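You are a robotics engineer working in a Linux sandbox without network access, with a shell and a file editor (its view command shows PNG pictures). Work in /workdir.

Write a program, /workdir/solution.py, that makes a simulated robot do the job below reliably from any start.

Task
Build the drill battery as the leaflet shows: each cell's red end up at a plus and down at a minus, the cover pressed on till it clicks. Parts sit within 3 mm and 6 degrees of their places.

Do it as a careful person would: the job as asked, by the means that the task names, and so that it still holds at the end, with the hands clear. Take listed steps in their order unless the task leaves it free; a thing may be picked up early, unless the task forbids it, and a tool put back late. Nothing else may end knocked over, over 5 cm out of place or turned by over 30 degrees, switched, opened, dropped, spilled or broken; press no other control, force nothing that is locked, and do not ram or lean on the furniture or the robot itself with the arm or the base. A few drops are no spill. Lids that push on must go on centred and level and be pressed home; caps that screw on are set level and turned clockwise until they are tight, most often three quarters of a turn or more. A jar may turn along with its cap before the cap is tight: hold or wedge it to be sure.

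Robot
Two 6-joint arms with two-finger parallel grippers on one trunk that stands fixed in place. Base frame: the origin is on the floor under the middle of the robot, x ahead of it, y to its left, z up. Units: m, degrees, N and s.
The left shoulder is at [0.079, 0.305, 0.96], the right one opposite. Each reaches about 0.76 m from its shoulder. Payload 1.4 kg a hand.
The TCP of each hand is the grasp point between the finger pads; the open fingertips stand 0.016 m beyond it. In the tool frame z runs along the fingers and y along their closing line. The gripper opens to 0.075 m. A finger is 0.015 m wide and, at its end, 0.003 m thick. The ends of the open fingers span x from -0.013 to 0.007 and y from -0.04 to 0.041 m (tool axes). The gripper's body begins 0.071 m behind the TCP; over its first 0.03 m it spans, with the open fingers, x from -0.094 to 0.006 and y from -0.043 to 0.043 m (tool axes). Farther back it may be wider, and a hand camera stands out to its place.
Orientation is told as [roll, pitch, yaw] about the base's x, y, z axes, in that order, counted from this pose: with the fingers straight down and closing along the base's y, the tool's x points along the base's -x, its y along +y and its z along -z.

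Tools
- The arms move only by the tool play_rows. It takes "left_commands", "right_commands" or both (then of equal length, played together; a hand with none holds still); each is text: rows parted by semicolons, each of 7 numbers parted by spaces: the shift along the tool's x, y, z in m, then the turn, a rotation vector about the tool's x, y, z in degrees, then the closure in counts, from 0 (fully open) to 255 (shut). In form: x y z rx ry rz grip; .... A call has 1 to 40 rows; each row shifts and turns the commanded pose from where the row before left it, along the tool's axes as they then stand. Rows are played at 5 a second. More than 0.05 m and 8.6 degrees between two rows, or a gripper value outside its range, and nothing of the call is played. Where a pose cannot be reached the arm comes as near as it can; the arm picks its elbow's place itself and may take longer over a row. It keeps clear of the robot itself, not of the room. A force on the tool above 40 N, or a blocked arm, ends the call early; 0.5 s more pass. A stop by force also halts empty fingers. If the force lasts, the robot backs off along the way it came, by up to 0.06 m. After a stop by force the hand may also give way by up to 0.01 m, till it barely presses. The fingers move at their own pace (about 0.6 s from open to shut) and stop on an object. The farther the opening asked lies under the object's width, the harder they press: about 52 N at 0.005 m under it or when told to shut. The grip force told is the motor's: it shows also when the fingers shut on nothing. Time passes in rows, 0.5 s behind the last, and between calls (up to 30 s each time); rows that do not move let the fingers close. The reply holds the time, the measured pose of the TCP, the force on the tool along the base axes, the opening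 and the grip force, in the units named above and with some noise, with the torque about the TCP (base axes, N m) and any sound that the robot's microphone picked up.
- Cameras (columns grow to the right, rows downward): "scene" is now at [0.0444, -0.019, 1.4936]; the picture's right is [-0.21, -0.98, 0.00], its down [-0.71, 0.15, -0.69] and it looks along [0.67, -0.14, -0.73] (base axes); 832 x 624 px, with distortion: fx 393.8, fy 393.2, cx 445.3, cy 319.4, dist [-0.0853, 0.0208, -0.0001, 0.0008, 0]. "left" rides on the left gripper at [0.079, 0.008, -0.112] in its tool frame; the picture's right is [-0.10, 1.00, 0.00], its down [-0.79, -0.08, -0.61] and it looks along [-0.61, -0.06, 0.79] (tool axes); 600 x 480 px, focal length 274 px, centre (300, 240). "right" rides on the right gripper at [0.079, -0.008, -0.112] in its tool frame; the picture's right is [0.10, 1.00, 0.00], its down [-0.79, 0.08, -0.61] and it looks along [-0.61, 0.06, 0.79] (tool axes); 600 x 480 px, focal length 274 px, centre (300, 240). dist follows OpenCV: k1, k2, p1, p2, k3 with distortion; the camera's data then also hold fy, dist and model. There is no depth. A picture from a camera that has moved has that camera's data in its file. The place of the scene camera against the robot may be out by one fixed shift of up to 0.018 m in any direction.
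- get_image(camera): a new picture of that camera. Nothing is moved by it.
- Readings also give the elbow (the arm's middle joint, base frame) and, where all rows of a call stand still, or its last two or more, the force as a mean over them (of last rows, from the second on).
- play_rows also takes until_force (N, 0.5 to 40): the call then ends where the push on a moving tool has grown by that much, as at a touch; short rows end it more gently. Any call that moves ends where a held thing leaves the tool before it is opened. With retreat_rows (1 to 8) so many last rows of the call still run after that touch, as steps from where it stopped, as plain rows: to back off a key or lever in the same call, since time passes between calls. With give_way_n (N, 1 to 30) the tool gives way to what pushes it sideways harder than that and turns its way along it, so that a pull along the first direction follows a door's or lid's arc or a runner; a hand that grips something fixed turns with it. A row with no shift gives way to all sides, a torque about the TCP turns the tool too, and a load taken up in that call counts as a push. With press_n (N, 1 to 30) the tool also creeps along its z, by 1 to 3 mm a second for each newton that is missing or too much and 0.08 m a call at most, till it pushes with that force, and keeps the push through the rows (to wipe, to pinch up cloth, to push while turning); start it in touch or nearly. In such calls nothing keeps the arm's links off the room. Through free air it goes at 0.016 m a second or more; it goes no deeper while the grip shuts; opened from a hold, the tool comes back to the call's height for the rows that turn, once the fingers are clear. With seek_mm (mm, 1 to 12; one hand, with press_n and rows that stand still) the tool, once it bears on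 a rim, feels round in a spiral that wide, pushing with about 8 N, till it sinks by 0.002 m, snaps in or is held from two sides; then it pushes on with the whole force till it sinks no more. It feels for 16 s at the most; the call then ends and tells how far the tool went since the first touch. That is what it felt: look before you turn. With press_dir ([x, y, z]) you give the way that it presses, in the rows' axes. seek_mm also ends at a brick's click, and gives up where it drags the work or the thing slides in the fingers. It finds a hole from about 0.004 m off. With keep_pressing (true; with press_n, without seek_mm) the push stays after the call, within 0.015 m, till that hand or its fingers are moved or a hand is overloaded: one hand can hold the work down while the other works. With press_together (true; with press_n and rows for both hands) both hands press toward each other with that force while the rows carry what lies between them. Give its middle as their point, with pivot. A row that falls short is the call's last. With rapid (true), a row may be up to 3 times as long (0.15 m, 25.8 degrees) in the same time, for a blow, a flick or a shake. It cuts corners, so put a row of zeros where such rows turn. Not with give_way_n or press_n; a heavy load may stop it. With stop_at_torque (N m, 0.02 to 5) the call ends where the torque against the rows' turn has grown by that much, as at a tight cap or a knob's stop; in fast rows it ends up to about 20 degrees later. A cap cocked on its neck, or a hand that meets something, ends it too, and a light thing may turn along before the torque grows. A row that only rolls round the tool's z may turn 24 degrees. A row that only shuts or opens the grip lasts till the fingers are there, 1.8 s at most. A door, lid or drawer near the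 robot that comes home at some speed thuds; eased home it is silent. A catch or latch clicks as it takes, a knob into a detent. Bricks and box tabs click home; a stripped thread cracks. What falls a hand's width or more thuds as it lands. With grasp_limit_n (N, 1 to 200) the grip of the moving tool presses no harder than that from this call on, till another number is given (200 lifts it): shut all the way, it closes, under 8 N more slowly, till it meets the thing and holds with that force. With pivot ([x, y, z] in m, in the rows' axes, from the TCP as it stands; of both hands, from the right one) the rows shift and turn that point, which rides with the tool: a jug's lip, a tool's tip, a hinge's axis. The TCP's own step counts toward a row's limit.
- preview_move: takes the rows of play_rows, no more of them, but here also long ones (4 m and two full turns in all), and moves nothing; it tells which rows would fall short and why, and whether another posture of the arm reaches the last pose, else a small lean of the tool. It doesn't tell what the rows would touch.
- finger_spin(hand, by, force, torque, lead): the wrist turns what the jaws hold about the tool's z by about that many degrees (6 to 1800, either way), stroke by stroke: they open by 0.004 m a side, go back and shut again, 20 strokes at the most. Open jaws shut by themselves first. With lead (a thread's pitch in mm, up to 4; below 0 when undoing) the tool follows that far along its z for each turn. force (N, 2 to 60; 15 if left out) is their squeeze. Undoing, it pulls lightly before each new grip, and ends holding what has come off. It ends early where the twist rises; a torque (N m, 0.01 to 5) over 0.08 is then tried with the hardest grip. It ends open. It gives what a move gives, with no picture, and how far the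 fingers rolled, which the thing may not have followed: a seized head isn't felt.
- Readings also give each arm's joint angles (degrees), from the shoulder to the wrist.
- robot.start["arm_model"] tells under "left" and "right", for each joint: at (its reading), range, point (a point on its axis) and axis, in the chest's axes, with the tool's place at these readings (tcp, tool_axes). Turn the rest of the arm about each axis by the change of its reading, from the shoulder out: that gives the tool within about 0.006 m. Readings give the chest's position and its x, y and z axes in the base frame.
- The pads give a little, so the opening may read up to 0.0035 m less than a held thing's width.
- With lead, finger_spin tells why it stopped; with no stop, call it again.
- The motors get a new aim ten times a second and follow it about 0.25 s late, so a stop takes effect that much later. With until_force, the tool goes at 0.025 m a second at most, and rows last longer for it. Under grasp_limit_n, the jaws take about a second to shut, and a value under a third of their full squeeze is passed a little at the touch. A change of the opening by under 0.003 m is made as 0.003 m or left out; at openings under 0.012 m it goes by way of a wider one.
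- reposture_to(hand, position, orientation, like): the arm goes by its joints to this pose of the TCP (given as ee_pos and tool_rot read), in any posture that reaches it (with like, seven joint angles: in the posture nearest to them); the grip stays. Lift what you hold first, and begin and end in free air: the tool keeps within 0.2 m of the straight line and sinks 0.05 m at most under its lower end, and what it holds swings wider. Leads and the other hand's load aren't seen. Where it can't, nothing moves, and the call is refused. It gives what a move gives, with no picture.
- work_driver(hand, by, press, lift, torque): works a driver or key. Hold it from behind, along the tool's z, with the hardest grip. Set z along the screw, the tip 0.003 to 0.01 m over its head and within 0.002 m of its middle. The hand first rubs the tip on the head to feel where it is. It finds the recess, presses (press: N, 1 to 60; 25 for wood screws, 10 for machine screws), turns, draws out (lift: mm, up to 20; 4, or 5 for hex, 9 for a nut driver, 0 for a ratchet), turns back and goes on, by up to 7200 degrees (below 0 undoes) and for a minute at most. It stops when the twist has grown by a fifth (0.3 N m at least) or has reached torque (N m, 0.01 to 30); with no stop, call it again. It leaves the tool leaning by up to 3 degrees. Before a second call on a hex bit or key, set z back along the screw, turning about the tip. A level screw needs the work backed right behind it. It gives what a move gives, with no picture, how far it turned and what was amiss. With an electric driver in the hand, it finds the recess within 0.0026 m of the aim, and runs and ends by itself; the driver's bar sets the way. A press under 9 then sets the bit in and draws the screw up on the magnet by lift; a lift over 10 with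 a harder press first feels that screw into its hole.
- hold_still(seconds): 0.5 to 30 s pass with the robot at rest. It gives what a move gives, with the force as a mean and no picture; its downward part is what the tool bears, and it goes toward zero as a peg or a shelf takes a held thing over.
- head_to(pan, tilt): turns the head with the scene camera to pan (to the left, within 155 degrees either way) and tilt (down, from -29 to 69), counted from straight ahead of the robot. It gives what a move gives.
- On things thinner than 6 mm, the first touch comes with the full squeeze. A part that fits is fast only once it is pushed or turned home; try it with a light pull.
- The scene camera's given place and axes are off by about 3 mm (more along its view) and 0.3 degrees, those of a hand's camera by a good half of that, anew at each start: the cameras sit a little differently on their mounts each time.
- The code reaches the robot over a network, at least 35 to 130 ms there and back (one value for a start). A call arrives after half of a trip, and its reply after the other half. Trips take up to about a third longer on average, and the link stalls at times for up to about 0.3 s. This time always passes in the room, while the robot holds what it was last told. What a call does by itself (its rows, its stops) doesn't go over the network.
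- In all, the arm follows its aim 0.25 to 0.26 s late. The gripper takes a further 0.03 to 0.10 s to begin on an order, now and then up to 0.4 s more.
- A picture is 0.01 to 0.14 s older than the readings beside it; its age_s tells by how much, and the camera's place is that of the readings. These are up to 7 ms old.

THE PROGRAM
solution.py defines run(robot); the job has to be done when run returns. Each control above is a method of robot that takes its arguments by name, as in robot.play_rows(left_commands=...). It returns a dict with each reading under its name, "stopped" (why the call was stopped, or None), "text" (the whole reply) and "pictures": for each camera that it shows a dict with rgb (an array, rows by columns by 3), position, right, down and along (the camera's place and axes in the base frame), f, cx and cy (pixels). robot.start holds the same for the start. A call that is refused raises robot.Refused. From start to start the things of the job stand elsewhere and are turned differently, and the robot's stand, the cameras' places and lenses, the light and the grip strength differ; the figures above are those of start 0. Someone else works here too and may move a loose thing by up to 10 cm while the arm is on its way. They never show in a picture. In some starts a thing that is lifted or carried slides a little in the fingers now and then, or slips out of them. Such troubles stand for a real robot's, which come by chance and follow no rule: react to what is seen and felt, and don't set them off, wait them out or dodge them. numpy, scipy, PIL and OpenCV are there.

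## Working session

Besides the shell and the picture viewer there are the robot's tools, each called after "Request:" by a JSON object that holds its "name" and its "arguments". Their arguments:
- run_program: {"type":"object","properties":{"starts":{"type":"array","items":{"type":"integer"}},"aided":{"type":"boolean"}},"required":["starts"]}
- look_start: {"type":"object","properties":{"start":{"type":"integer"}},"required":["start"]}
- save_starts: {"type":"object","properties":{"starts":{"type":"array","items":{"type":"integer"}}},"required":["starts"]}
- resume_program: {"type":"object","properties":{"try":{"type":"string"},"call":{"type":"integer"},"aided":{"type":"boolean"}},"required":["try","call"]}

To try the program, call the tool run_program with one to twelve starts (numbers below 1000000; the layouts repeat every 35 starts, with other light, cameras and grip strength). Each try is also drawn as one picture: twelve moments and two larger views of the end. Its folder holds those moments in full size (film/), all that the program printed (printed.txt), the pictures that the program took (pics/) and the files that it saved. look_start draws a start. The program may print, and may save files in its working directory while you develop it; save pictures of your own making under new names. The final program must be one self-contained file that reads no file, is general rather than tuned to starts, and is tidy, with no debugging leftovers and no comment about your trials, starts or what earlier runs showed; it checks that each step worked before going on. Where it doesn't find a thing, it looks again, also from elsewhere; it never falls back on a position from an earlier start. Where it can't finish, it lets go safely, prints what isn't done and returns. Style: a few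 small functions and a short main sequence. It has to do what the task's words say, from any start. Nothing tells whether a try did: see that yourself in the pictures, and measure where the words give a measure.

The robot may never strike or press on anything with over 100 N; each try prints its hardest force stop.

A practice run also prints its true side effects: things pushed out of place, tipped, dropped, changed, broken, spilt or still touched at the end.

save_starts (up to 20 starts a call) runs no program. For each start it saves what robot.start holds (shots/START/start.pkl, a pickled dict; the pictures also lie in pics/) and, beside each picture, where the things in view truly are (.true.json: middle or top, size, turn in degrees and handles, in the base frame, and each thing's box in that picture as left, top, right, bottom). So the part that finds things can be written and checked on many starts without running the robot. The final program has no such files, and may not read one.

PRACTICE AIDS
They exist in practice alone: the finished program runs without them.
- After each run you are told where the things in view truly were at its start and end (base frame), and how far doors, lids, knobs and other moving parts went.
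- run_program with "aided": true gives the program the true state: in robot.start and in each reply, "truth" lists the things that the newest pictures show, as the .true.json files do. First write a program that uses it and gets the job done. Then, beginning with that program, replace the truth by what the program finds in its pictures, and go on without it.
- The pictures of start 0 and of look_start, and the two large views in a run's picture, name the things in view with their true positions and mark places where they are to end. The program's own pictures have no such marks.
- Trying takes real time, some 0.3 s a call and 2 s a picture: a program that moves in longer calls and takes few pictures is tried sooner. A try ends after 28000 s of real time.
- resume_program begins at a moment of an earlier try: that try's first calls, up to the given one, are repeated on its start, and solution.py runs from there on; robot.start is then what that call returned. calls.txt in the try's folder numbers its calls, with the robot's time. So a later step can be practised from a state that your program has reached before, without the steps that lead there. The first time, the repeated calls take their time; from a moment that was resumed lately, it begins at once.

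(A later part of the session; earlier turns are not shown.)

```bash
cd /workdir && cat parts/g_job.py
```

```text
# ---------------------------------------------------------------- the job

# How a part goes in: from where the case is looked at (away from the camera, above the seat), the edges to be passed
# (height above the seat, play), how much each of the six ways to miss counts, and how much nearer than it is it seems.
Fitting = namedtuple("Fitting", "lookouts edges weights nearer")
CELL_FITTING = Fitting([(0, 0.07)], [(0.043, 2.0), (0.0258, 0.8)], (1000, 1000, 250, 25, 25, 2), 0.0016)
FITTINGS = {
    BOARD.name: Fitting([(0.02, 0.05)], [(0.009, 0.8)], (1000, 1000, 250, 20, 40, 68), 0),
    COVER.name: Fitting([(0.035, 0.095), (0, 0.085)], [(0.0394, 0.9), (0.0264, 1.5), (0.008, 0.8)],
                        (800, 800, 250, 30, 40, 55), 0),
}
HOVER, PASSED, SINK = 0.005, 0.004, 0.01
GRASP_WEIGHTS = np.diag([500, 700, 500, 25, 25, 25])
HEAD_POSES = [(0, 56), (-15, 52), (15, 52), (0, 64)]
OVER_CASE = box((-85, 85), (-38, 38), (0, 100))

BOARD_SEAT, COVER_SEAT = shift(z=FLOOR + CELL_LENGTH), shift(z=LEDGE)
STEPS = [(PLUS_CELL if plus else MINUS_CELL, shift(x / 1000, y / 1000, FLOOR)) for x, y, plus in ROWS[0] + ROWS[1]]
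STEPS += [(BOARD, BOARD_SEAT), (COVER, COVER_SEAT)]


def way_in(kind, seat):
    """The lowest pose to which the hand takes a part, and the lookout from which it comes down to it."""
    ((away, above), *_), edges, *_ = FITTINGS.get(kind.name, CELL_FITTING)
    lowest = edges[-1][0] - SINK
    return seat @ shift(z=lowest), (away, above - lowest)


class Job:
    def __init__(self, robot):
        self.robot = robot
        self.arms = [Arm(robot, side) for side in ("left", "right")]
        self.case, self.board, self.cover = Thing(CASE), Thing(BOARD), Thing(COVER)
        self.things, self.viewpoints, self.head_poses = [], [], cycle(HEAD_POSES)

    def solids(self, *left_out):
        return sum((thing.hull(thing.pose) for thing in self.things if thing not in left_out), [PLATFORM])

    def loose(self, *kinds):
        return [thing for thing in self.things if thing.kind in kinds]

    def busy(self):
        return [arm for arm in self.arms if arm.load]

    def missing(self, things):
        """The kinds of the parts that are neither among the things, nor in a hand, nor fitted."""
        kinds = [thing.kind for thing in things + [arm.load for arm in self.busy()]]
        kinds += [kind for kind, _ in self.case.parts]
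        cells = list(CELLS) * (10 - sum(kind in CELLS for kind in kinds))
        return cells + [kind for kind in (CASE, BOARD, COVER) if kind not in kinds]

    # ------------------------------------------------------------ moving

    def route(self, arm, goal):
        """A swing to joint angles that arches as high as it takes to clear everything, and the least gap on it."""
        count = int(np.abs((goal - arm.q) * [1.5, 1.5, 1.5, 1, 1, 1]).max() / 5) + 3
        share, routes = (1 - np.cos(np.linspace(0, np.pi, count + 1)[1:, None])) / 2, []
        for arch in (0, 3, 6, 10, 15, 22, 30):
            path = arm.q + share * (goal - arm.q) - arch * np.sin(np.pi * share) ** 0.6 * [0, 1, 0, -0.7, 0, 0]
            path = path.clip(LOWEST - 2, HIGHEST + 2)
            gaps = clearance(arm.tool(np.vstack([arm.q, path])), arm.width, self.solids(), arm.cargo())
            routes.append((path, gaps[1:].min()))
            if gaps.min() > min(0.02, gaps[0] - 0.002, gaps[-1] - 0.002):
                break
        note("travel", arm.side, "arch", arch, "gap %.3f" % max(r[1] for r in routes), goal.round())  #DBG
        return max(routes, key=lambda route: route[1])

    def park(self, arms):
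        for arm in arms:
            if not arm.parked():
                arm.follow(self.route(arm, PARKED)[0])

    def go(self, arm, goal):
        """Swings an arm to a pose, with the other one out of its way."""
        self.park([other for other in self.arms if other is not arm])
        if arm.parked():
            arm.anchor()
        path, gap = self.route(arm, arm.joints(goal))
        if gap < -0.002 or norm((arm.tool(path[-1]) - goal)[:3, 3]) > 0.02:
            raise Setback("the %s arm has no clear way" % arm.side)
        arm.follow(path)

    # ------------------------------------------------------------ looking

    def survey(self):
        """Charts the bench with the head, from one side after another till no part is missing."""
        self.park(self.arms)
        taken = [kind for kind, _ in self.case.parts] + [arm.load.kind for arm in self.busy()]
        parts, charts = [part for part in (self.case, self.board, self.cover) if part.kind not in taken], []
        for pan, tilt in islice(self.head_poses, len(HEAD_POSES)):
            self.robot.head_to(pan=pan, tilt=tilt)
            view = View(self.robot.get_image(camera="scene")["pictures"]["scene"])
            for arm in self.arms:
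                view = view.without(arm.tool(), arm.cargo())
            charts.append(chart(view, parts))
            note("survey", len(self.missing(charts[-1])), [(t.kind.name[-6:], (t.pose[:2, 3] * 1000).round().tolist()) for t in charts[-1]])  #DBG
            if not self.missing(charts[-1]):
                break
        self.things = min(charts, key=lambda things: len(self.missing(things)))
        if self.case.pose is None:
            raise Setback("the case is not found")
        if self.case in parts and self.case not in self.things:
            self.things.append(self.case)

    def sight(self, arm, view, thing, span=24):
        """Finds a thing that is not held in the hand's picture, renews its pose, and learns from it.

        It is looked for within span pixels; with no span, a larger part is taken to be where it just was.
        """
        round_, prior = thing.kind in CELLS, inv(view.pose) @ thing.pose
        clear = view.without(arm.tool(), fingers(arm.width) + [PALM] + arm.cargo())
        if round_:
            fit = find_cell(clear, thing, span, placed(self.case.shape(), inv(view.pose) @ self.case.pose))
        else:
            fit = find_part(clear, thing, span) if span else track_part(clear, thing)
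        keep("sight", thing, arm, np.packbits(clear.free), fit, fit, prior)  #DBG
        note("sight", thing.kind.name[-6:], "%.2f" % fit.score, mm(inv(prior) @ fit.pose))  #DBG
        if fit.score < (0.3 if span else 0.2):
            raise Setback("the %s is not where it was" % thing.kind.name)
        standing = upright(thing.pose) and (upright(inv(prior) @ fit.pose) or not round_)
        if apart(view.pose @ fit.pose, thing.pose) > 0.035 and len(arm.sightings) > 1:
            thing.charted = None
        elif standing and thing.pose[2, 3] < BENCH + 0.015:
            known, across = (thing.pose, 1) if thing.charted is None else (thing.charted, 0.005)
            spread = [across, across] + ([0.004, 0.05, 0.05, 9] if round_ else [0.001, 0.015, 0.015, 8 * across])
            height = BENCH + (0.003 if thing is self.case else 0.002 * round_)
            arm.sightings.append((arm.q, fit.pose, level(known, height), spread))
            arm.calibrate()
            view.pose = arm.tool() @ arm.eye()
        thing.pose = plumbed(view.pose @ fit.pose) if round_ else view.pose @ fit.pose

    def in_hand(self, arm, view, give=0.0004):
        """Finds the held thing in the hand's picture; returns its pose in the camera's frame."""
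        thing, prior = arm.load, inv(arm.eye()) @ arm.held
        others = [] if thing is self.case else placed(self.case.shape(), inv(view.pose) @ self.case.pose)
        if thing.kind in CELLS:
            fit = find_held_cell(view, thing, prior, give, others)
        else:
            view = view.without(arm.tool(), fingers(arm.width) + [PALM])
            rough = match(view, thing.shape(), [prior], 20, 3)[0]
            fit = refine(view, thing.shape(), rough.pose, prior, (0.02, 0.02, 0.02, 0.1, 0.1, 0.1), others)
        keep("held", thing, arm, np.packbits(view.free), fit, fit, prior)  #DBG
        note("held", thing.kind.name[-6:], "%.2f" % fit.score, mm(inv(prior) @ fit.pose))  #DBG
        if fit.score < 0.15:
            raise Setback("the %s is not seen in the hand" % thing.kind.name)
        arm.held = arm.eye() @ fit.pose
        return fit.pose

    def take_aim(self, arm, span=0):
        """Finds the held part and the case in one picture."""
        view = arm.look()
        found = self.in_hand(arm, view)
        if arm.load.kind in CELLS:
            arm.centrings.append(found @ [0, 0, 0.038, 1])
        self.sight(arm, view, self.case, span)
        arm.held = arm.eye() @ found

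    def look_over(self, thing, arms):
        """Takes a picture of a thing from above and from a new side, if one of the arms gets there.

        Returns a list that holds that arm and its view.
        """
        attitudes = turn("z", SPINS)[:, None] @ turn("y", -TILTS) @ DOWN
        tools = shift(*thing.pose[:2, 3], BENCH + 0.03) @ attitudes @ shift(z=-0.105)
        lenses = (tools @ shift(*LENS))[..., :3, 3]
        worn = sum(1.5 * np.exp(-(norm(lenses - lens, axis=-1) / 0.07) ** 2) for lens in self.viewpoints)
        cost = np.array([stance_cost(arm, tools, (0, 0.02), WIDEST, self.solids()) + (TILTS / 35) ** 2 + worn
                         for arm in arms])
        if not np.isfinite(cost).any():
            return []
        n, spin, tilt = np.unravel_index(cost.argmin(), cost.shape)
        arms[n].set_opening(arms[n].width if arms[n].load else WIDEST)
        self.go(arms[n], tools[spin, tilt])
        self.viewpoints.append(lenses[spin, tilt])
        return [(arms[n], arms[n].look())]

    def get_bearings(self):
        """Learns afresh how far the arms' readings are off, from a look with each hand at the case and one more part.

        That holds only if the head finds the parts still where it had charted them.
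        """
        parts = self.loose(CASE, BOARD, COVER)
        charted = [part.pose if part.charted is None else part.charted for part in parts]
        for arm in self.arms:
            arm.errors, arm.sightings, self.viewpoints = np.zeros(12), [], []
            nearest = sorted(self.loose(BOARD, COVER), key=lambda part: apart(part.pose, arm.tool(PARKED)))
            for thing in nearest[:1] + [self.case]:
                for _, view in self.look_over(thing, [arm]):
                    self.sight(arm, view, thing, span=60)
            note("errors", arm.side, arm.errors * np.repeat([1, 1000], 6))  #DBG
        self.viewpoints = []
        self.survey()
        if any(apart(part.pose, before) > 0.015 for part, before in zip(parts, charted)):
            raise Setback("a part has been moved")

    def inspect(self, arm, view, kind, seat):
        """Enters a part as fitted if the picture shows it in its seat, rather than absent, too high or upside down."""
        before = self.case.shape()
        self.case.parts.append((kind, seat))
        with suppress(Setback):
            self.sight(arm, view, self.case, 18)
        clear, case = view.without(arm.tool(), fingers(arm.width) + [PALM]), inv(view.pose) @ self.case.pose
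        points = carry(seat, corners([rod(0, 0, (30, 43), 22)] if kind in CELLS else kind.hull))
        shapes = [before + placed(kind.shape, seat @ T) for T in (shift(), shift(z=0.012), FLIP)] + [before]
        scores = [likeness(clear, shape, case, points) for shape in shapes]
        note("inspect", kind.name[-6:], np.round(scores, 2))  #DBG
        seated = scores[0] > max(max(scores[1:]) - 0.05, 0.5)
        if not seated:
            self.case.parts.pop()
        return seated

    def admit(self, arm, view, guess):
        """Enters a guessed thing as loose, if the picture shows it and it is not yet known."""
        with suppress(Setback):
            self.sight(arm, view, guess, span=18 if guess.kind in CELLS else 30)
            known = [thing.pose for thing in self.loose(*CELLS)] + [self.case.pose @ T for _, T in self.case.parts]
            gaps = [norm((T @ CENTRE)[:3, 3] - guess.middle()) for T in known]
            note("admit", guess.kind.name, mm(guess.pose), min(gaps, default=1))  #DBG
            if guess.kind in self.missing(self.things) and min(gaps, default=1) > 0.018:
                self.things.append(guess)

    def search(self, kind, seat):
        """Looks with a hand for a part that the head has missed: at its seat, and on and round the larger parts."""
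        for part in [self.case] + self.loose(COVER, BOARD) * (kind in CELLS):
            if self.busy() or kind not in self.missing(self.things):
                return
            for arm, view in self.look_over(part, self.arms):
                with suppress(Setback):
                    self.sight(arm, view, part, span=40)
                if part is self.case and kind is not COVER and self.inspect(arm, view, kind, seat):
                    return
                if kind not in CELLS:
                    guess = self.board if kind is BOARD else self.cover
                    guess.pose = self.case.pose @ seat
                    return self.admit(arm, view, guess)
                bare = view.without(self.case.pose, [carry(T, corners(PLUS_CELL.hull)) for _, T in self.case.parts])
                places = [shift(*view.on_level(uv, BENCH + 0.04)) @ inv(CENTRE) for uv in green_blots(bare, 40)]
                for place in sorted(places, key=lambda place: apart(place, part.pose)):
                    if apart(place, part.pose) < 0.14:
                        self.admit(arm, view, Thing(kind, place))

    # ------------------------------------------------------------ handling

    def approach(self, thing, plan):
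        """Brings the open hand down towards a thing, looking twice; tells whether it lies as the plan assumed."""
        arm = plan.arm
        note("== take", thing.kind.name, arm.side, "cost %.1f" % plan.cost, plan.grip.width, "tilt %.0f" % (180 - lean_of(plan.grasp)), mm(plan.start), mm(plan.goal))  #DBG
        if thing.kind in CELLS:
            thing.pose = plan.start
        arm.set_opening(plan.grip.opening)
        self.go(arm, backed(thing.pose @ plan.grasp, *ABOVE))
        self.sight(arm, arm.look(), thing, span=40)
        if lean_of(inv(plan.start) @ thing.pose) < 12:
            arm.glide(backed(thing.pose @ plan.grasp, 0, 0.028))
            with suppress(Setback):
                self.sight(arm, arm.look(), thing)
        return lean_of(inv(plan.start) @ thing.pose) < 12

    def take(self, thing, plan):
        """Grips a thing that the hand has approached, and lifts it."""
        arm, goal = plan.arm, thing.pose @ plan.grasp
        arm.glide(goal, 0.008)
        note("reach", mm(inv(goal) @ arm.tool()))  #DBG
        short = (arm.tool() - goal)[2, 3]
        if short > 0.009:
            raise Setback("the fingers do not get down to the %s" % thing.kind.name)
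        if short < 0.005:
            arm.settle(goal, np.eye(4), GRASP_WEIGHTS, 1.5)
        held = inv(arm.tool()) @ thing.pose
        note("grasp", mm(inv(plan.grasp) @ inv(held)))  #DBG
        arm.grip(0)
        note("width", arm.width)  #DBG
        thing.charted = None
        if abs(arm.width - plan.grip.width) > 0.004:
            arm.grip(plan.grip.opening)
            raise Setback("the fingers missed the %s" % thing.kind.name)
        arm.load, arm.held = thing, held
        self.things.remove(thing)
        arm.rise(LIFT)
        self.in_hand(arm, arm.look(), give=0.01)

    def best_goal(self, arm, goals, lookout):
        """The goal, however a cell is spun, that the arm reaches best with its load; or None."""
        goals = spun(arm.load.kind, goals)
        cost = stance_cost(arm, goals @ inv(arm.held), lookout, arm.width + 0.01, self.solids(), slack=2)
        return goals[cost.argmin()] if np.isfinite(cost).any() else None

    def release(self, arm):
        arm.load.pose, arm.load = arm.tool() @ arm.held, None
        arm.grip(arm.width + 0.011)
        arm.rise(0.04)

    def set_down(self, arm, goal):
        self.go(arm, shift(z=LIFT) @ goal @ inv(arm.held))
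        with suppress(Setback):
            self.in_hand(arm, arm.look())
        arm.glide(shift(z=0.012) @ goal @ inv(arm.held))
        arm.settle(shift(z=0.012) @ goal, arm.held, 0.7 * GRASP_WEIGHTS, 1.5)
        arm.glide(shift(z=-0.007) @ goal @ inv(arm.held), 0.004, free=False)
        note("set down", mm(inv(goal) @ arm.tool() @ arm.held))  #DBG
        self.things.append(arm.load)
        self.release(arm)

    def line_up(self, arm, crossing, weights, play):
        """Brings the held part to where a dip will carry it through the crossing, a pose in the case's frame."""
        arc, up = arm.arc()[0], np.eye(6)[2]
        hover = crossing @ untwist(HOVER * arc)
        weights = np.diag(weights) @ (np.eye(6) - np.outer(arc - up, up))
        if abs((self.case.pose @ hover - arm.tool() @ arm.held)[2, 3]) > 0.004:
            arm.glide(self.case.pose @ hover @ inv(arm.held), 0.008, free=False)
        for look in range(3):
            self.take_aim(arm)
            note("aim", mm(inv(self.case.pose @ hover) @ arm.tool() @ arm.held))  #DBG
            if not arm.settle(self.case.pose @ hover, arm.held, weights, play * (1 + 0.3 * look)):
                break
        if norm(weights @ twist(inv(self.case.pose @ hover) @ arm.tool() @ arm.held)) > play + 2.5:
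            raise Setback("the %s cannot be lined up" % arm.load.kind.name)

    def lower(self, arm, seat):
        """Lowers the held part past one edge after another; where it catches, feels for the way in."""
        def place(away, above):
            return seat @ shift(z=above) @ backed(inv(arm.held), away, 0) @ arm.held

        def over(edge):
            return (inv(self.case.pose @ seat) @ arm.tool() @ arm.held)[2, 3] - edge

        lookouts, edges, weights, nearer = FITTINGS.get(arm.load.kind.name, CELL_FITTING)
        for lookout, span in zip(lookouts, (24, 0)):
            self.go(arm, self.case.pose @ place(*lookout) @ inv(arm.held))
            self.take_aim(arm, span)
        for edge, play in edges:
            if over(edge) > -PASSED:
                self.line_up(arm, place(-nearer, edge), weights, play)
                keep("hover", edge, arm, seat, self.case.pose, -nearer, 0)  #DBG
                arm.dip(over(edge) + 0.002)
                arm.rise(-SINK - over(edge), 0.004)
                note("edge", edge, "OK" if over(edge) < -PASSED else "BLOCKED", mm(inv(self.case.pose @ seat) @ arm.tool() @ arm.held), arm.reply[arm.side + "_contact_force"])  #DBG
            if over(edge) > -PASSED and not (arm.feel() and over(edge) < -PASSED):
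                note("felt STUCK", mm(inv(self.case.pose @ seat) @ arm.tool() @ arm.held))  #DBG
                raise Setback("the %s does not go in" % arm.load.kind.name)

    def press_home(self, arm):
        """Bears down on the middle of the held cover, harder each time, till it clicks."""
        for force in (16, 24, 31, 36):
            with suppress(Setback):
                arm.push(carry(arm.held, [(0, 0, 0.02)])[0], force)
            note("push", force, mm(inv(self.case.pose @ COVER_SEAT) @ arm.tool() @ arm.held), arm.reply[arm.side + "_contact_force"], arm.reply[arm.side + "_wrist_torque"])  #DBG
            if "snap" in arm.heard or "click" in arm.heard:
                return
        raise Setback("the cover does not click")

    def stands(self, thing):
        """Poses in which a part would stand firmly and clear of the others: on the mat, a long one also before it."""
        mat, solids = self.loose(MAT)[0].pose, self.solids(thing)
        if thing.kind in CELLS:
            spots, room = mat @ poses_at(np.arange(-2, 3) * 0.028, np.arange(-4, 5) * 0.027, [0]), 0.024
        elif thing is self.case:
            spots, room = mat @ poses_at((-0.04, -0.018, 0.005), np.arange(-2, 3) * 0.03, SPINS), 0.003
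            spots = spots[self.on_mat(spots)]
        else:
            spots, room = mat @ poses_at((-0.13, -0.08, 0), np.arange(-3, 4) * 0.06, SPINS[::2]), 0.015
        points = carry(spots, lattice(thing.kind.hull[0]))
        return spots[np.min([distance(points, solid) for solid in solids], (0, 2)) > room] @ shift(z=0.003)

    def on_mat(self, poses):
        feet = carry(inv(self.loose(MAT)[0].pose) @ poses, list(product((-0.055, 0.055), (-0.015, 0.015), [0])))
        return (np.abs(feet[..., :2]) < (0.075, 0.13)).all((-1, -2))

    def put_aside(self, arm):
        """Stands a held part where the arm gets to best, or else puts it where it was taken from."""
        goal = self.best_goal(arm, self.stands(arm.load), ABOVE)
        self.set_down(arm, arm.load.pose if goal is None else goal)

    def choose(self, kind, goal, lookout):
        """The part to fetch next, and the first leg of its way.

        A cell that has fallen on the case comes first, then one that stands the right way up, then one that lies.
        """
        def rank(thing):
            outside = distance(carry(inv(self.case.pose), [thing.middle()])[0], OVER_CASE) > 0
            return outside, round(lean_of(thing.pose) / 90)

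        def cost(thing):
            return plan_transfers(self.arms, kind, thing.pose, [goal], lookout, self.solids(thing))[0].cost

        for cell in self.loose(*CELLS) * (kind in CELLS):
            cell.turn_to(kind)
            cell.pose = shift(z=max(0, BENCH + 0.011 - cell.middle()[2])) @ cell.pose
        if not self.loose(kind):
            raise Setback("no %s is found" % kind.name)
        first = min(map(rank, self.loose(kind)))
        thing = min([thing for thing in self.loose(kind) if rank(thing) == first], key=cost)
        return thing, plan_relay(self.arms, thing, goal, lookout, self.stands(thing), self.solids(thing))

    def fetch(self, kind, seat):
        """Picks up a part of the kind in a grip that takes it to the seat, by way of the mat if need be."""
        for _ in range(8):
            goal, lookout = way_in(kind, self.case.pose @ seat)
            thing, plan = self.choose(kind, goal, lookout)
            if not plan.arm:
                for arm, view in self.look_over(thing, self.arms):
                    self.sight(arm, view, thing, span=60)
            elif self.approach(thing, plan):
                self.take(thing, plan)
                if norm((plan.goal - goal)[:3, 3]) < 0.001:
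                    return plan.arm
                self.set_down(plan.arm, plan.goal)
        raise Setback("the %s cannot be fetched" % kind.name)

    # ------------------------------------------------------------ the steps

    def place_case(self):
        """Stands the case on the mat where the hands can best fit all the parts."""
        case = self.case
        for arm in self.busy():
            self.put_aside(arm)
        spots = np.vstack([[case.pose], self.stands(case)])
        moves = plan_transfers(self.arms, CASE, case.pose, spots, ABOVE, self.solids(case))
        cost = np.r_[1.5 * (not self.on_mat(case.pose)), 1 + 0.5 * costs(moves[1:])]
        for part in self.loose(BOARD, COVER):
            goals, lookout = way_in(part.kind, spots @ (BOARD_SEAT if part is self.board else COVER_SEAT))
            solids = self.solids(part, case, *self.loose(*CELLS))
            straight = costs(plan_transfers(self.arms, part.kind, part.pose, goals, lookout, solids))
            relayed = 2.5 + 1.5 * seating_costs(self.arms, part.kind, goals, lookout, solids)
            cost += np.minimum(straight, relayed).clip(0, 20)
        places, index = np.unique(spots[:, :3, 3] + [0, 0, 0.02], axis=0, return_inverse=True)
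        for cell in self.loose(*CELLS):
            plans = plan_transfers(self.arms, cell.kind, cell.pose, shift(*places.T), ABOVE, [])
            cost += 0.3 * costs(plans).clip(0, 5)[index.ravel()]
        if cost.argmin():
            plan = moves[cost.argmin()]
            if not self.approach(case, plan):
                raise Setback("the case does not stand level")
            self.take(case, plan)
            self.set_down(plan.arm, plan.goal)
            self.survey()

    def fit(self, step):
        """Fetches the part for one of the steps and seats it in the case."""
        kind, seat = STEPS[step]
        self.search(kind, seat)
        if len(self.case.parts) > step:
            return
        arm = self.busy()[0] if self.busy() else self.fetch(kind, seat)
        goal = self.best_goal(arm, *way_in(kind, self.case.pose @ seat))
        if goal is None:
            raise Setback("the %s cannot be brought to its place in this grip" % kind.name)
        seat = seat @ turn("z", yaw_of(inv(self.case.pose @ seat) @ goal))
        arm.heard, self.case.charted = "", None
        self.lower(arm, seat)
        if kind is COVER:
            self.press_home(arm)
        self.release(arm)
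        if not self.inspect(arm, arm.look(), kind, seat):
            raise Setback("the %s does not sit in its place" % kind.name)

    def recover(self, regrip):
        """Backs the hands off and charts the bench anew; with regrip, also puts down what they hold."""
        for arm in self.arms:
            if arm.load and arm.width < 0.002:
                arm.load.pose, arm.load = arm.tool() @ arm.held, None
            if not arm.parked():
                arm.shunned.append(arm.q)
                with suppress(self.robot.Refused):
                    arm.anchor()
                arm.rise(max(0, BENCH + 0.13 - arm.tool()[2, 3]))
        self.survey()
        for arm in self.busy() * regrip:
            self.put_aside(arm)

    def attempt(self, step, *arguments):
        """Carries out a step, and after a setback recovers and tries it again."""
        for count in range(10):
            try:
                if count:
                    self.recover(regrip=count % 2 == 0)
                if count in (4, 8):
                    self.get_bearings()
                return step(*arguments)
            except (Setback, self.robot.Refused) as setback:
                note("SETBACK", setback)  #DBG
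                trouble = setback
        raise Setback(trouble)

    def give_up(self, trouble):
        """Puts down what the hands hold, takes them away and tells what is left to do."""
        with suppress(Setback, self.robot.Refused):
            self.recover(regrip=True)
            self.park(self.arms)
        left = Counter(kind.name for kind, _ in STEPS[len(self.case.parts):])
        print("Stopped because %s. Still to be fitted: %s." % (trouble, dict(left) or "nothing"))


def run(robot):
    job = Job(robot)
    try:
        job.attempt(job.survey)
        job.attempt(job.get_bearings)
        job.attempt(job.place_case)
        for step in range(len(STEPS)):
            job.attempt(job.fit, step)
        job.attempt(job.park, job.arms)
    except Setback as trouble:
        job.give_up(trouble)
```

```bash
cd /workdir && cat parts/a_geometry.py parts/b_shapes.py parts/d_arm.py
```

```text
"""Builds the drill battery: two rows of cells, the link board, then the cover.

Poses are 4 x 4 matrices in metres; angles are in degrees; the parts' sizes are in millimetres.
"""
from collections import Counter, namedtuple
from contextlib import suppress
from copy import copy
from itertools import cycle, islice, product

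import cv2
import numpy as np
from numpy.linalg import inv, norm
from scipy.optimize import least_squares
from scipy.spatial.transform import Rotation


class Setback(Exception):
    """A step did not work out."""


# ---------------------------------------------------------------- geometry

def shift(x=0.0, y=0.0, z=0.0):
    T = np.tile(np.eye(4), np.broadcast(x, y, z).shape + (1, 1))
    T[..., 0, 3], T[..., 1, 3], T[..., 2, 3] = x, y, z
    return T


def turn(axis, degrees):
    i, j = {"x": (1, 2), "y": (2, 0), "z": (0, 1)}[axis]
    angle = np.radians(degrees)
    T = np.tile(np.eye(4), np.shape(angle) + (1, 1))
    T[..., i, i] = T[..., j, j] = np.cos(angle)
    T[..., j, i], T[..., i, j] = np.sin(angle), -np.sin(angle)
    return T


def poses_at(xs, ys, yaws):
    x, y, yaw = np.array(list(product(xs, ys, yaws))).T
    return shift(x, y) @ turn("z", yaw)


def pose(position, rotation):
    T = shift(*position)
    T[:3, :3] = rotation.as_matrix()
    return T


def twist(T):
    """A pose as six numbers: shift, then rotation vector in radians."""
    return np.concatenate([T[..., :3, 3], Rotation.from_matrix(T[..., :3, :3]).as_rotvec()], -1)


def untwist(six):
    return pose(six[:3], Rotation.from_rotvec(six[3:]))


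def carry(T, points):
    return np.asarray(points) @ np.swapaxes(T[..., :3, :3], -1, -2) + T[..., None, :3, 3]


def unit(v):
    return v / (norm(v, axis=-1, keepdims=True) + 1e-12)


def yaw_of(T):
    return np.degrees(np.arctan2(T[1, 0], T[0, 0]))


def lean_of(T):
    return np.degrees(np.arccos(np.clip(T[2, 2], -1, 1)))


def upright(T):
    return lean_of(T) < 8


def level(T, z):
    return shift(T[0, 3], T[1, 3], z) @ turn("z", yaw_of(T))


def apart(A, B):
    return norm(A[:2, 3] - B[:2, 3])


# ---------------------------------------------------------------- kinematics

DOWN = turn("y", 180)
WRIST_TO_TCP = shift(0.044, 0, 0.1663)
LENS = np.array([0.079, 0, -0.1125])
LOWEST = np.array([-140, -80, 27, -84, 8, -113.0])
HIGHEST = np.array([100, 112, 168, 84, 172, 113.0])


def forward(sign, q):
    """The tool's pose for joint angles q of the left (sign 1) or right (sign -1) arm."""
    q = np.moveaxis(q, -1, 0)
    return (shift(0.06, 0.3 * sign, 0.96) @ turn("z", -sign * q[0]) @ shift(0.02) @ turn("y", q[1])
            @ shift(z=0.264) @ turn("y", q[2] - 90) @ shift(0.245, 0, 0.06) @ turn("y", q[3] - 90)
            @ shift(z=-0.074) @ turn("x", sign * (q[4] - 90)) @ turn("z", sign * q[5]) @ DOWN @ WRIST_TO_TCP)


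def inverse(sign, T):
    """Joint angles for tool poses; a pose beyond reach gets a stretched elbow."""
    x, y, z = np.moveaxis((T @ inv(WRIST_TO_TCP))[..., :3, 3] - [0.06, 0.3 * sign, 0.96], -1, 0)
    swing = np.degrees(np.arctan2(y, x))
    M = turn("z", -swing) @ T @ DOWN
    pitch = np.arctan2(M[..., 0, 2], M[..., 2, 2])
    out, up = np.hypot(x, y) - 0.02 + 0.074 * np.sin(pitch), z + 0.074 * np.cos(pitch)
    upper, fore = 0.264, np.hypot(0.245, 0.06)
    bend = np.arccos(np.clip((out ** 2 + up ** 2 - upper ** 2 - fore ** 2) / (2 * upper * fore), -1, 1))
    shoulder = np.arctan2(out, up) - np.arctan2(fore * np.sin(bend), upper + fore * np.cos(bend))
    elbow = bend + np.arctan2(0.06, 0.245)
    side = np.pi / 2 - sign * np.arcsin(np.clip(M[..., 1, 2], -1, 1))
    roll = sign * np.arctan2(M[..., 1, 0], M[..., 1, 1])
    angles = [np.radians(-sign * swing), shoulder, elbow, pitch + np.pi - shoulder - elbow, side, roll]
    return np.degrees(np.stack(angles, -1))
# ---------------------------------------------------------------- shapes

Solid = namedtuple("Solid", "round frame half colour")

BLACK, PIT, GREY, SILVER = (36, 36, 40), (12, 12, 14), (65, 66, 70), (190, 190, 198)
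WHITE, RED, GREEN, ORANGE = (190, 190, 195), (165, 35, 30), (22, 90, 38), (180, 80, 35)
BEIGE, SLATE, WOOD, UNKNOWN = (200, 198, 180), (85, 88, 110), (102, 85, 70), (0, 0, 0)


def box(x, y, z, colour=UNKNOWN):
    low, high = np.array([x, y, z]).T / 1000
    return Solid(False, shift(*(low + high) / 2), np.abs(high - low) / 2, colour)


def rod(x, y, z, width, colour=UNKNOWN, lying=0):
    frame = shift(*np.array([x, y, np.mean(z)]) / 1000) @ turn("x", lying)
    return Solid(True, frame, np.array([width, width, z[1] - z[0]]) / 2000, colour)


def placed(shape, T):
    return [solid._replace(frame=T @ solid.frame) for solid in shape]


def corners(shape):
    signs = np.array(list(product((1, -1), repeat=3)))
    return np.vstack([carry(solid.frame, signs * solid.half) for solid in shape])


def lattice(solid):
    """Points all over a solid's box, 25 mm apart at most."""
    return carry(solid.frame, list(product(*[np.linspace(-h, h, int(h / 0.0125) + 2) for h in solid.half])))


def distance(points, solid):
    """How far each point lies outside the solid."""
    local = np.abs((points - solid.frame[:3, 3]) @ solid.frame[:3, :3])
    if solid.round:
        local[..., 0], local[..., 1] = np.hypot(local[..., 0], local[..., 1]), -1
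    over = local - solid.half
    return norm(over.clip(0), axis=-1) + over.max(-1).clip(None, 0)


BENCH, BLOCK_HEIGHT = 0.74, 0.016
CELL_LENGTH, FLOOR, MOUTH, POST_TOP, LEDGE = 0.043, 0.004, 0.0298, 0.056, 0.0226
CENTRE = shift(z=CELL_LENGTH / 2)
FLIP = CENTRE @ turn("x", 180) @ inv(CENTRE)
LYING = shift(z=0.0112) @ turn("y", 90) @ inv(CENTRE)

Pocket = namedtuple("Pocket", "x y plus")
ROWS = [[Pocket(25 * k, 12.4 * side, (k % 2 == 0) == (side < 0)) for k in range(-2, 3)] for side in (1, -1)]


def case_shape():
    """The red post stands at -x, the white one at +x."""
    shape = [box((-61.9, 61.9), (-24.7, 24.7), (0, 3.7), PIT), box((-61.9, 61.9), (-0.6, 0.6), (0, 28.8), PIT),
             rod(-68, 0, (29.8, 54.5), 8, RED), rod(68, 0, (29.8, 54.5), 5, (250, 250, 250))]
    shape += [box((x - 0.6, x + 0.6), (-24.7, 24.7), (0, 28.8), PIT) for x in (-37.5, -12.5, 12.5, 37.5)]
    for s in (1, -1):
        shape += [box((-77, 77), (s * 24.7, s * 30), (0, 22.6), BLACK),
                  box((s * 61.9, s * 77), (-30, 30), (0, 22.6), BLACK),
                  box((-74.2, 74.2), (s * 24.7, s * 27), (22.6, 29.8), BLACK),
                  box((s * 61.9, s * 74.2), (-27, 27), (22.6, 29.8), BLACK),
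                  box((-61.9, 61.9), (s * 24.69, s * 24.7), (0, 29.79), PIT),
                  box((s * 61.89, s * 61.9), (-24.7, 24.7), (0, 29.79), PIT)]
    for x, y, plus in ROWS[0] + ROWS[1]:
        shape += [rod(x, 30.4 * np.sign(y), (13.4, 13.5), 14, RED if plus else WHITE, lying=90),
                  rod(x, y, (3.75, 3.85), 18, (110, 20, 20) if plus else GREY)]
    return shape


def cell_shape():
    return [rod(0, 0, (0, 0.1), 19.6, SILVER), rod(0, 0, (1.4, 34.8), 22.4, GREEN),
            rod(0, 0, (34.8, 41.4), 22.7, RED), rod(0, 0, (41.4, 41.5), 22.4, GREEN),
            rod(0, 0, (42.8, 42.9), 19.7, (215, 70, 62)), rod(0, 0, (42.9, 43), 8, SILVER)]


def board_shape():
    shape = [box((-73.5, 73.5), (-24.8, 24.8), (0, 2), ORANGE), box((-35.6, -14.4), (-7.6, 7.6), (2, 48.7), BLACK),
             rod(-68, 0, (2, 2.1), 9.2, (70, 58, 45)), rod(68, 0, (2, 2.1), 6.2, (70, 58, 45))]
    shape += [box((x - 4, x + 4), (-17, 17), (2, 2.1), WHITE) for x in (-50, 0, 25, 50)]
    return shape + [box((-31, -19), (s * 7.6, s * 8.1), (32.6, 46.6), (200, 130, 30)) for s in (1, -1)]


def cover_shape():
    return [box((-77, 77), (-30, 30), (0, 37), BEIGE), box((-41, -9), (-13, 13), (37, 59.8), BEIGE),
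            box((-37.2, -12.8), (-9.1, 9.1), (59.8, 59.9), (70, 68, 55)), box((4, 64), (-17, 17), (37, 37.1), SLATE)]


def block_shape():
    holes = [rod(x, y, (16, 16.1), 25, (50, 38, 30)) for x, y in ((-27, -55), (-27, 0), (-27, 55), (27, 0), (27, 55))]
    return [box((-55, 55), (-80, 80), (0, 16), (100, 76, 58))] + holes


def leaflet_shape():
    """The leaning sheet with its drawings; the origin lies in the middle of its front foot."""
    drawings = [(170, 217, 106, 195), (162, 227, 6, 96), (167, 223, -93, -4), (157, 230, -192, -104),
                (22, 97, 105, 195), (27, 120, -45, 93), (41, 97, -195, -57)]
    sheet = [box((0, 302), (-210, 210), (-2, 0), (170, 160, 150))]
    return placed(sheet + [box(d[:2], d[2:], (0, 1), GREY) for d in drawings], turn("y", -60))


Kind = namedtuple("Kind", "name shape hull")
PLUS_CELL = Kind("cell with its red end up", cell_shape(), [rod(0, 0, (0, 43), 22)])
MINUS_CELL = Kind("cell with its red end down", placed(cell_shape(), FLIP), PLUS_CELL.hull)
CASE = Kind("case", case_shape(),
            [box((-77, 77), (-30, 30), (0, 30)), rod(-68, 0, (0, 56), 8), rod(68, 0, (0, 56), 5)])
BOARD = Kind("link board", board_shape(),
             [box((-73.5, 73.5), (-25, 25), (0, 2)), box((-35.6, -14.4), (-7.7, 7.7), (2, 50))])
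COVER = Kind("cover", cover_shape(),
             [box((-77, 77), (-30, 30), (0, 37)), box((-41, -9), (-13, 13), (37, 60))])
MAT = Kind("mat",
           [box((-75, 75), (-130, 130), (0, 3), (70, 95, 120)), box((-100, 100), (-150, 150), (-1, 0), WOOD)], [])
BLOCK = Kind("cell block", block_shape(), [box((-55, 55), (-80, 80), (0, 14))])
LEAFLET = Kind("leaflet", leaflet_shape(), placed([box((0, 305), (-215, 215), (-90, 5))], turn("y", -60)))
CELLS = (PLUS_CELL, MINUS_CELL)
SOCKET = rod(0, 0, (0, 13), 23.5)
PLATFORM = box((-300, 155), (-450, 450), (700, 900))

FINGER = np.array([(7, 0, 16), (7, 3, 16), (-8, 0, 16), (-8, 3, 16), (8, 0, -60), (8, 22, -52), (4, 26, -70),
                   (-68, 0, -70), (-68, 8, -70), (-68, 0, -36), (-68, 8, -36)]) / 1000


def fingers(width):
    """The corners of both fingers in the tool's frame."""
    return [(FINGER + [0, width / 2, 0]) * [1, side, 1] for side in (1, -1)]


PALM = np.array(list(product((-0.094, 0.012), (-0.055, 0.055), (-0.062, -0.1))))
# ---------------------------------------------------------------- an arm

SHOULDER = np.array([0, 1.0, 0, 0, 0, 0])
DRAG = np.array([0.58, 1.1, 1.1, 1.33, 1.1, 0.93])
BACKLASH = np.array([0.16, 0.08, 0.03, 0.05, 0.11, 0.08])
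LEAST_STEP = np.array([0.2, 0.55, 0.45, 0.15, 0.12, 0.12])
SCATTER = np.array([0.13, 0.3, 0.3, 0.17, 0.13, 0.13])
STIFFNESS = np.radians([80, 80, 80, 10, 10, 10])
ERROR_SPREAD = np.r_[0.7, 1, 1, 4, 3, 3, [0.015] * 3, [0.002] * 3]
PARKED = np.array([-50, -5, 103, 72, 90, 0.0])
WIDEST = 0.075


def drag(q):
    """How far each joint trails its aim; the shoulder's friction grows with its load."""
    return DRAG + 0.9 * np.sin(np.radians(q[1])) * SHOULDER


class Arm:
    """Moves one arm despite its joints' friction, and learns how far its readings are off.

    q holds the joint angles, way the sense in which each joint last moved, and aim the angles last commanded;
    bias is the part of their difference that friction does not explain.
    errors holds six joint offsets, a shift of the arm's base and a shift of its camera.
    load is the thing in the fingers, and held its pose in the tool's frame.
    shunned lists postures that led to setbacks.
    """

    def __init__(self, robot, side):
        self.robot, self.side, self.sign = robot, side, 1 if side == "left" else -1
        self.way, self.bias, self.closure = np.zeros(6), np.array([0, -0.3, -0.25, -0.1, 0, 0]), 0
        self.load, self.held, self.heard, self.shunned = None, None, "", []
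        self.read(robot.start)
        self.aim = self.q.copy()
        self.mount = inv(forward(self.sign, self.q)) @ camera_pose(robot.start["pictures"][side])
        self.mount[:3, 3] = LENS + [0, 0.0077 * self.sign, 0]
        self.errors, self.sightings, self.centrings = np.zeros(12), [], []

    def read(self, reply):
        turned = Rotation.from_euler("xyz", reply[self.side + "_tool_rot"], degrees=True)
        self.q = inverse(self.sign, pose(reply[self.side + "_ee_pos"], turned) @ DOWN) - self.way * BACKLASH
        self.width = reply[self.side + "_width"]
        self.heard += reply["text"]
        self.reply = reply  #DBG

    def tool(self, q=None):
        return shift(*self.errors[6:9]) @ forward(self.sign, (self.q if q is None else q) + self.errors[:6])

    def eye(self):
        return shift(*self.errors[9:]) @ self.mount

    def joints(self, T):
        return inverse(self.sign, shift(*-self.errors[6:9]) @ T) - self.errors[:6]

    def cargo(self):
        """Points all over each solid of the load, in the tool's frame."""
        return [lattice(solid) for solid in self.load.hull(self.held)] if self.load else []

    def look(self):
        view = View(self.robot.get_image(camera=self.side)["pictures"][self.side])
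        view.pose = self.tool() @ self.eye()
        return view

    def calibrate(self):
        """Fits the errors to where things were seen, and to held things lying midway between the fingers."""
        def misfit(errors):
            self.errors = errors
            seen = twist(inv(known) @ self.tool(q) @ self.eye() @ found) / spread
            aside = [(self.eye() @ point)[1] / 3e-4 for point in self.centrings]
            return np.r_[np.arcsinh(seen.ravel()), aside, errors / ERROR_SPREAD]

        q, found, known, spread = (np.array(column) for column in zip(*self.sightings))
        self.errors = least_squares(misfit, self.errors, x_scale=ERROR_SPREAD).x

    def play(self, aims):
        """Commands the joint angles row by row, halving rows that are too long."""
        route = np.array([self.aim, *aims])
        while True:
            poses = forward(self.sign, route)
            steps = twist(inv(poses[:-1]) @ poses[1:]) * np.repeat([1, 180 / np.pi], 3)
            long = np.flatnonzero((norm(steps[:, :3], axis=1) > 0.045) | (norm(steps[:, 3:], axis=1) > 8))
            if not len(long):
                break
            route = np.insert(route, long + 1, (route[long] + route[long + 1]) / 2, axis=0)
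        for first in range(0, len(steps), 40):
            stopped = self.send(steps[first:first + 40], route[min(first + 40, len(steps))])
            if stopped:
                raise Setback("the %s arm %s" % (self.side, stopped))

    def send(self, steps, aim, **options):
        """Plays rows that end at the aim; returns why they were stopped, if they were."""
        rows = [" ".join("%.6f" % value for value in step) + " %d" % self.closure for step in steps]
        reply = self.robot.play_rows(**{self.side + "_commands": ";".join(rows)}, **options)
        self.read(reply)
        self.aim = self.q.copy() if reply["stopped"] else aim
        trace("play", self, self.aim, len(rows))  #DBG
        return reply["stopped"]

    def anchor(self):
        """Commands the present pose outright, since a stop of either arm or a seek shifts what is commanded."""
        q = self.q.clip(LOWEST, HIGHEST)
        T = forward(self.sign, q) @ inv(DOWN)
        angles = Rotation.from_matrix(T[:3, :3]).as_euler("xyz", degrees=True)
        self.read(self.robot.reposture_to(hand=self.side, position=T[:3, 3].tolist(), orientation=angles.tolist(),
                                          like=np.insert(q, 2, 0).tolist()))
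        self.aim = q

    def follow(self, path, kick=0.0, free=True):
        """Moves along joint angles, leading each joint by its drag; a move through free air teaches the bias."""
        start, aims = self.q, []
        moving = np.abs(path - start).max(0) > 0.1
        for before, after in zip([start, *path], path):
            self.way = np.where(moving & (after != before), np.sign(after - before), self.way)
            lead = self.way * drag(after)
            aims.append(self.bias + np.where(moving, after + lead, start + 0.3 * lead))
        self.play([aims[0] + kick * moving * self.way * drag(start), *aims[1:], aims[-1]])
        slid = self.way * (self.q - [start, *path][-min(len(path) + 1, 5)]) > 0.4
        trace("follow", self, start, path[-1], self.way * moving, slid & free)  #DBG
        self.bias += 0.2 * free * slid * (path[-1] - self.q).clip(-0.5, 0.5)

    def glide(self, goal, pace=0.012, free=True):
        """Moves the tool straight to the goal, by pace metres a row at most."""
        here = self.tool()
        step = twist(inv(here) @ goal)
        count = int(max(norm(step[:3]), 0.2 * norm(step[3:])) / pace) + 1
        line = np.array([here @ untwist(step * k / count) for k in range(1, count + 1)])
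        self.follow(self.joints(line).clip(LOWEST - 2, HIGHEST + 2), free=free)

    def rise(self, height, pace=0.012):
        self.glide(shift(z=height) @ self.tool(), pace, free=False)

    def arc(self):
        """For each metre that the shoulder alone raises the load: how the load moves, and how the joints turn."""
        step = twist(inv(self.tool() @ self.held) @ self.tool(self.q + 0.1 * SHOULDER) @ self.held)
        return step / step[2], 0.1 * SHOULDER / step[2]

    def dip(self, depth):
        """Lowers the load by the shoulder alone, which keeps it to a known arc."""
        self.follow(self.q - np.outer([0.6, 1], depth * self.arc()[1]), free=False)

    def settle(self, goal, held, weights, tolerance):
        """Nudges as few joints as will do, till the held frame lies near the goal; returns how many nudges it took."""
        kick = np.array([0.2, 0.1, 0.1, 0.2, 0.2, 0.2])
        for nudges in range(7):
            misses = twist(inv(goal) @ self.tool(self.q + np.eye(7, 6, -1) * 0.1) @ held) @ weights.T
            trace("settle", self, misses[0])  #DBG
            if norm(misses[0]) < tolerance * (1 + nudges / 8):
                break
            slopes, choices = (misses[1:] - misses[0]).T / 0.1, []
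            for used in map(np.array, list(product((0, 1), repeat=6))[1:]):
                lever = slopes * used
                step = -np.linalg.solve(lever.T @ lever + np.eye(6) * 1e-8, lever.T @ misses[0])
                step = np.sign(step) * np.abs(step).clip(LEAST_STEP, 3) * used
                choices.append((norm(misses[0] + slopes @ step) ** 2 + norm(SCATTER * lever) ** 2, step))
            start, step = self.q, min(choices, key=lambda choice: choice[0])[1]
            self.follow(np.array([start + step]), kick, free=False)
            kick += 0.12 * ((self.q - start) * step < 0.3 * step ** 2)
        return nudges

    def push(self, point, force):
        """Bears down on a point fixed to the tool by offsetting the soft joints' aims, and eases off again."""
        heights = (self.tool(self.q + np.eye(7, 6, -1) * 0.1) @ [*point, 1])[:, 2]
        offset = force * (heights[0] - heights[1:]) / np.radians(0.1) / STIFFNESS
        self.way, rest = np.sign(offset), self.q + self.bias
        aim = rest + offset + np.clip(offset, -drag(self.q), drag(self.q))
        self.play([*np.linspace(self.aim, aim, 6)[1:], aim, aim, *np.linspace(aim, rest, 4)])

    def feel(self):
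        """Bears down lightly on the load and feels round; tells whether it sank in."""
        return self.send(np.zeros((2, 6)), self.aim, press_n=8, seek_mm=4, press_dir=(-self.tool()[2, :3]).tolist())

    def parked(self):
        return np.abs(self.q - PARKED).max() < 8

    def set_opening(self, opening):
        self.closure = int(round(255 * (1 - min(opening, WIDEST) / WIDEST)))

    def grip(self, opening):
        self.set_opening(opening)
        self.play([self.q + self.bias + 0.3 * self.way * drag(self.q)] * 2)
```

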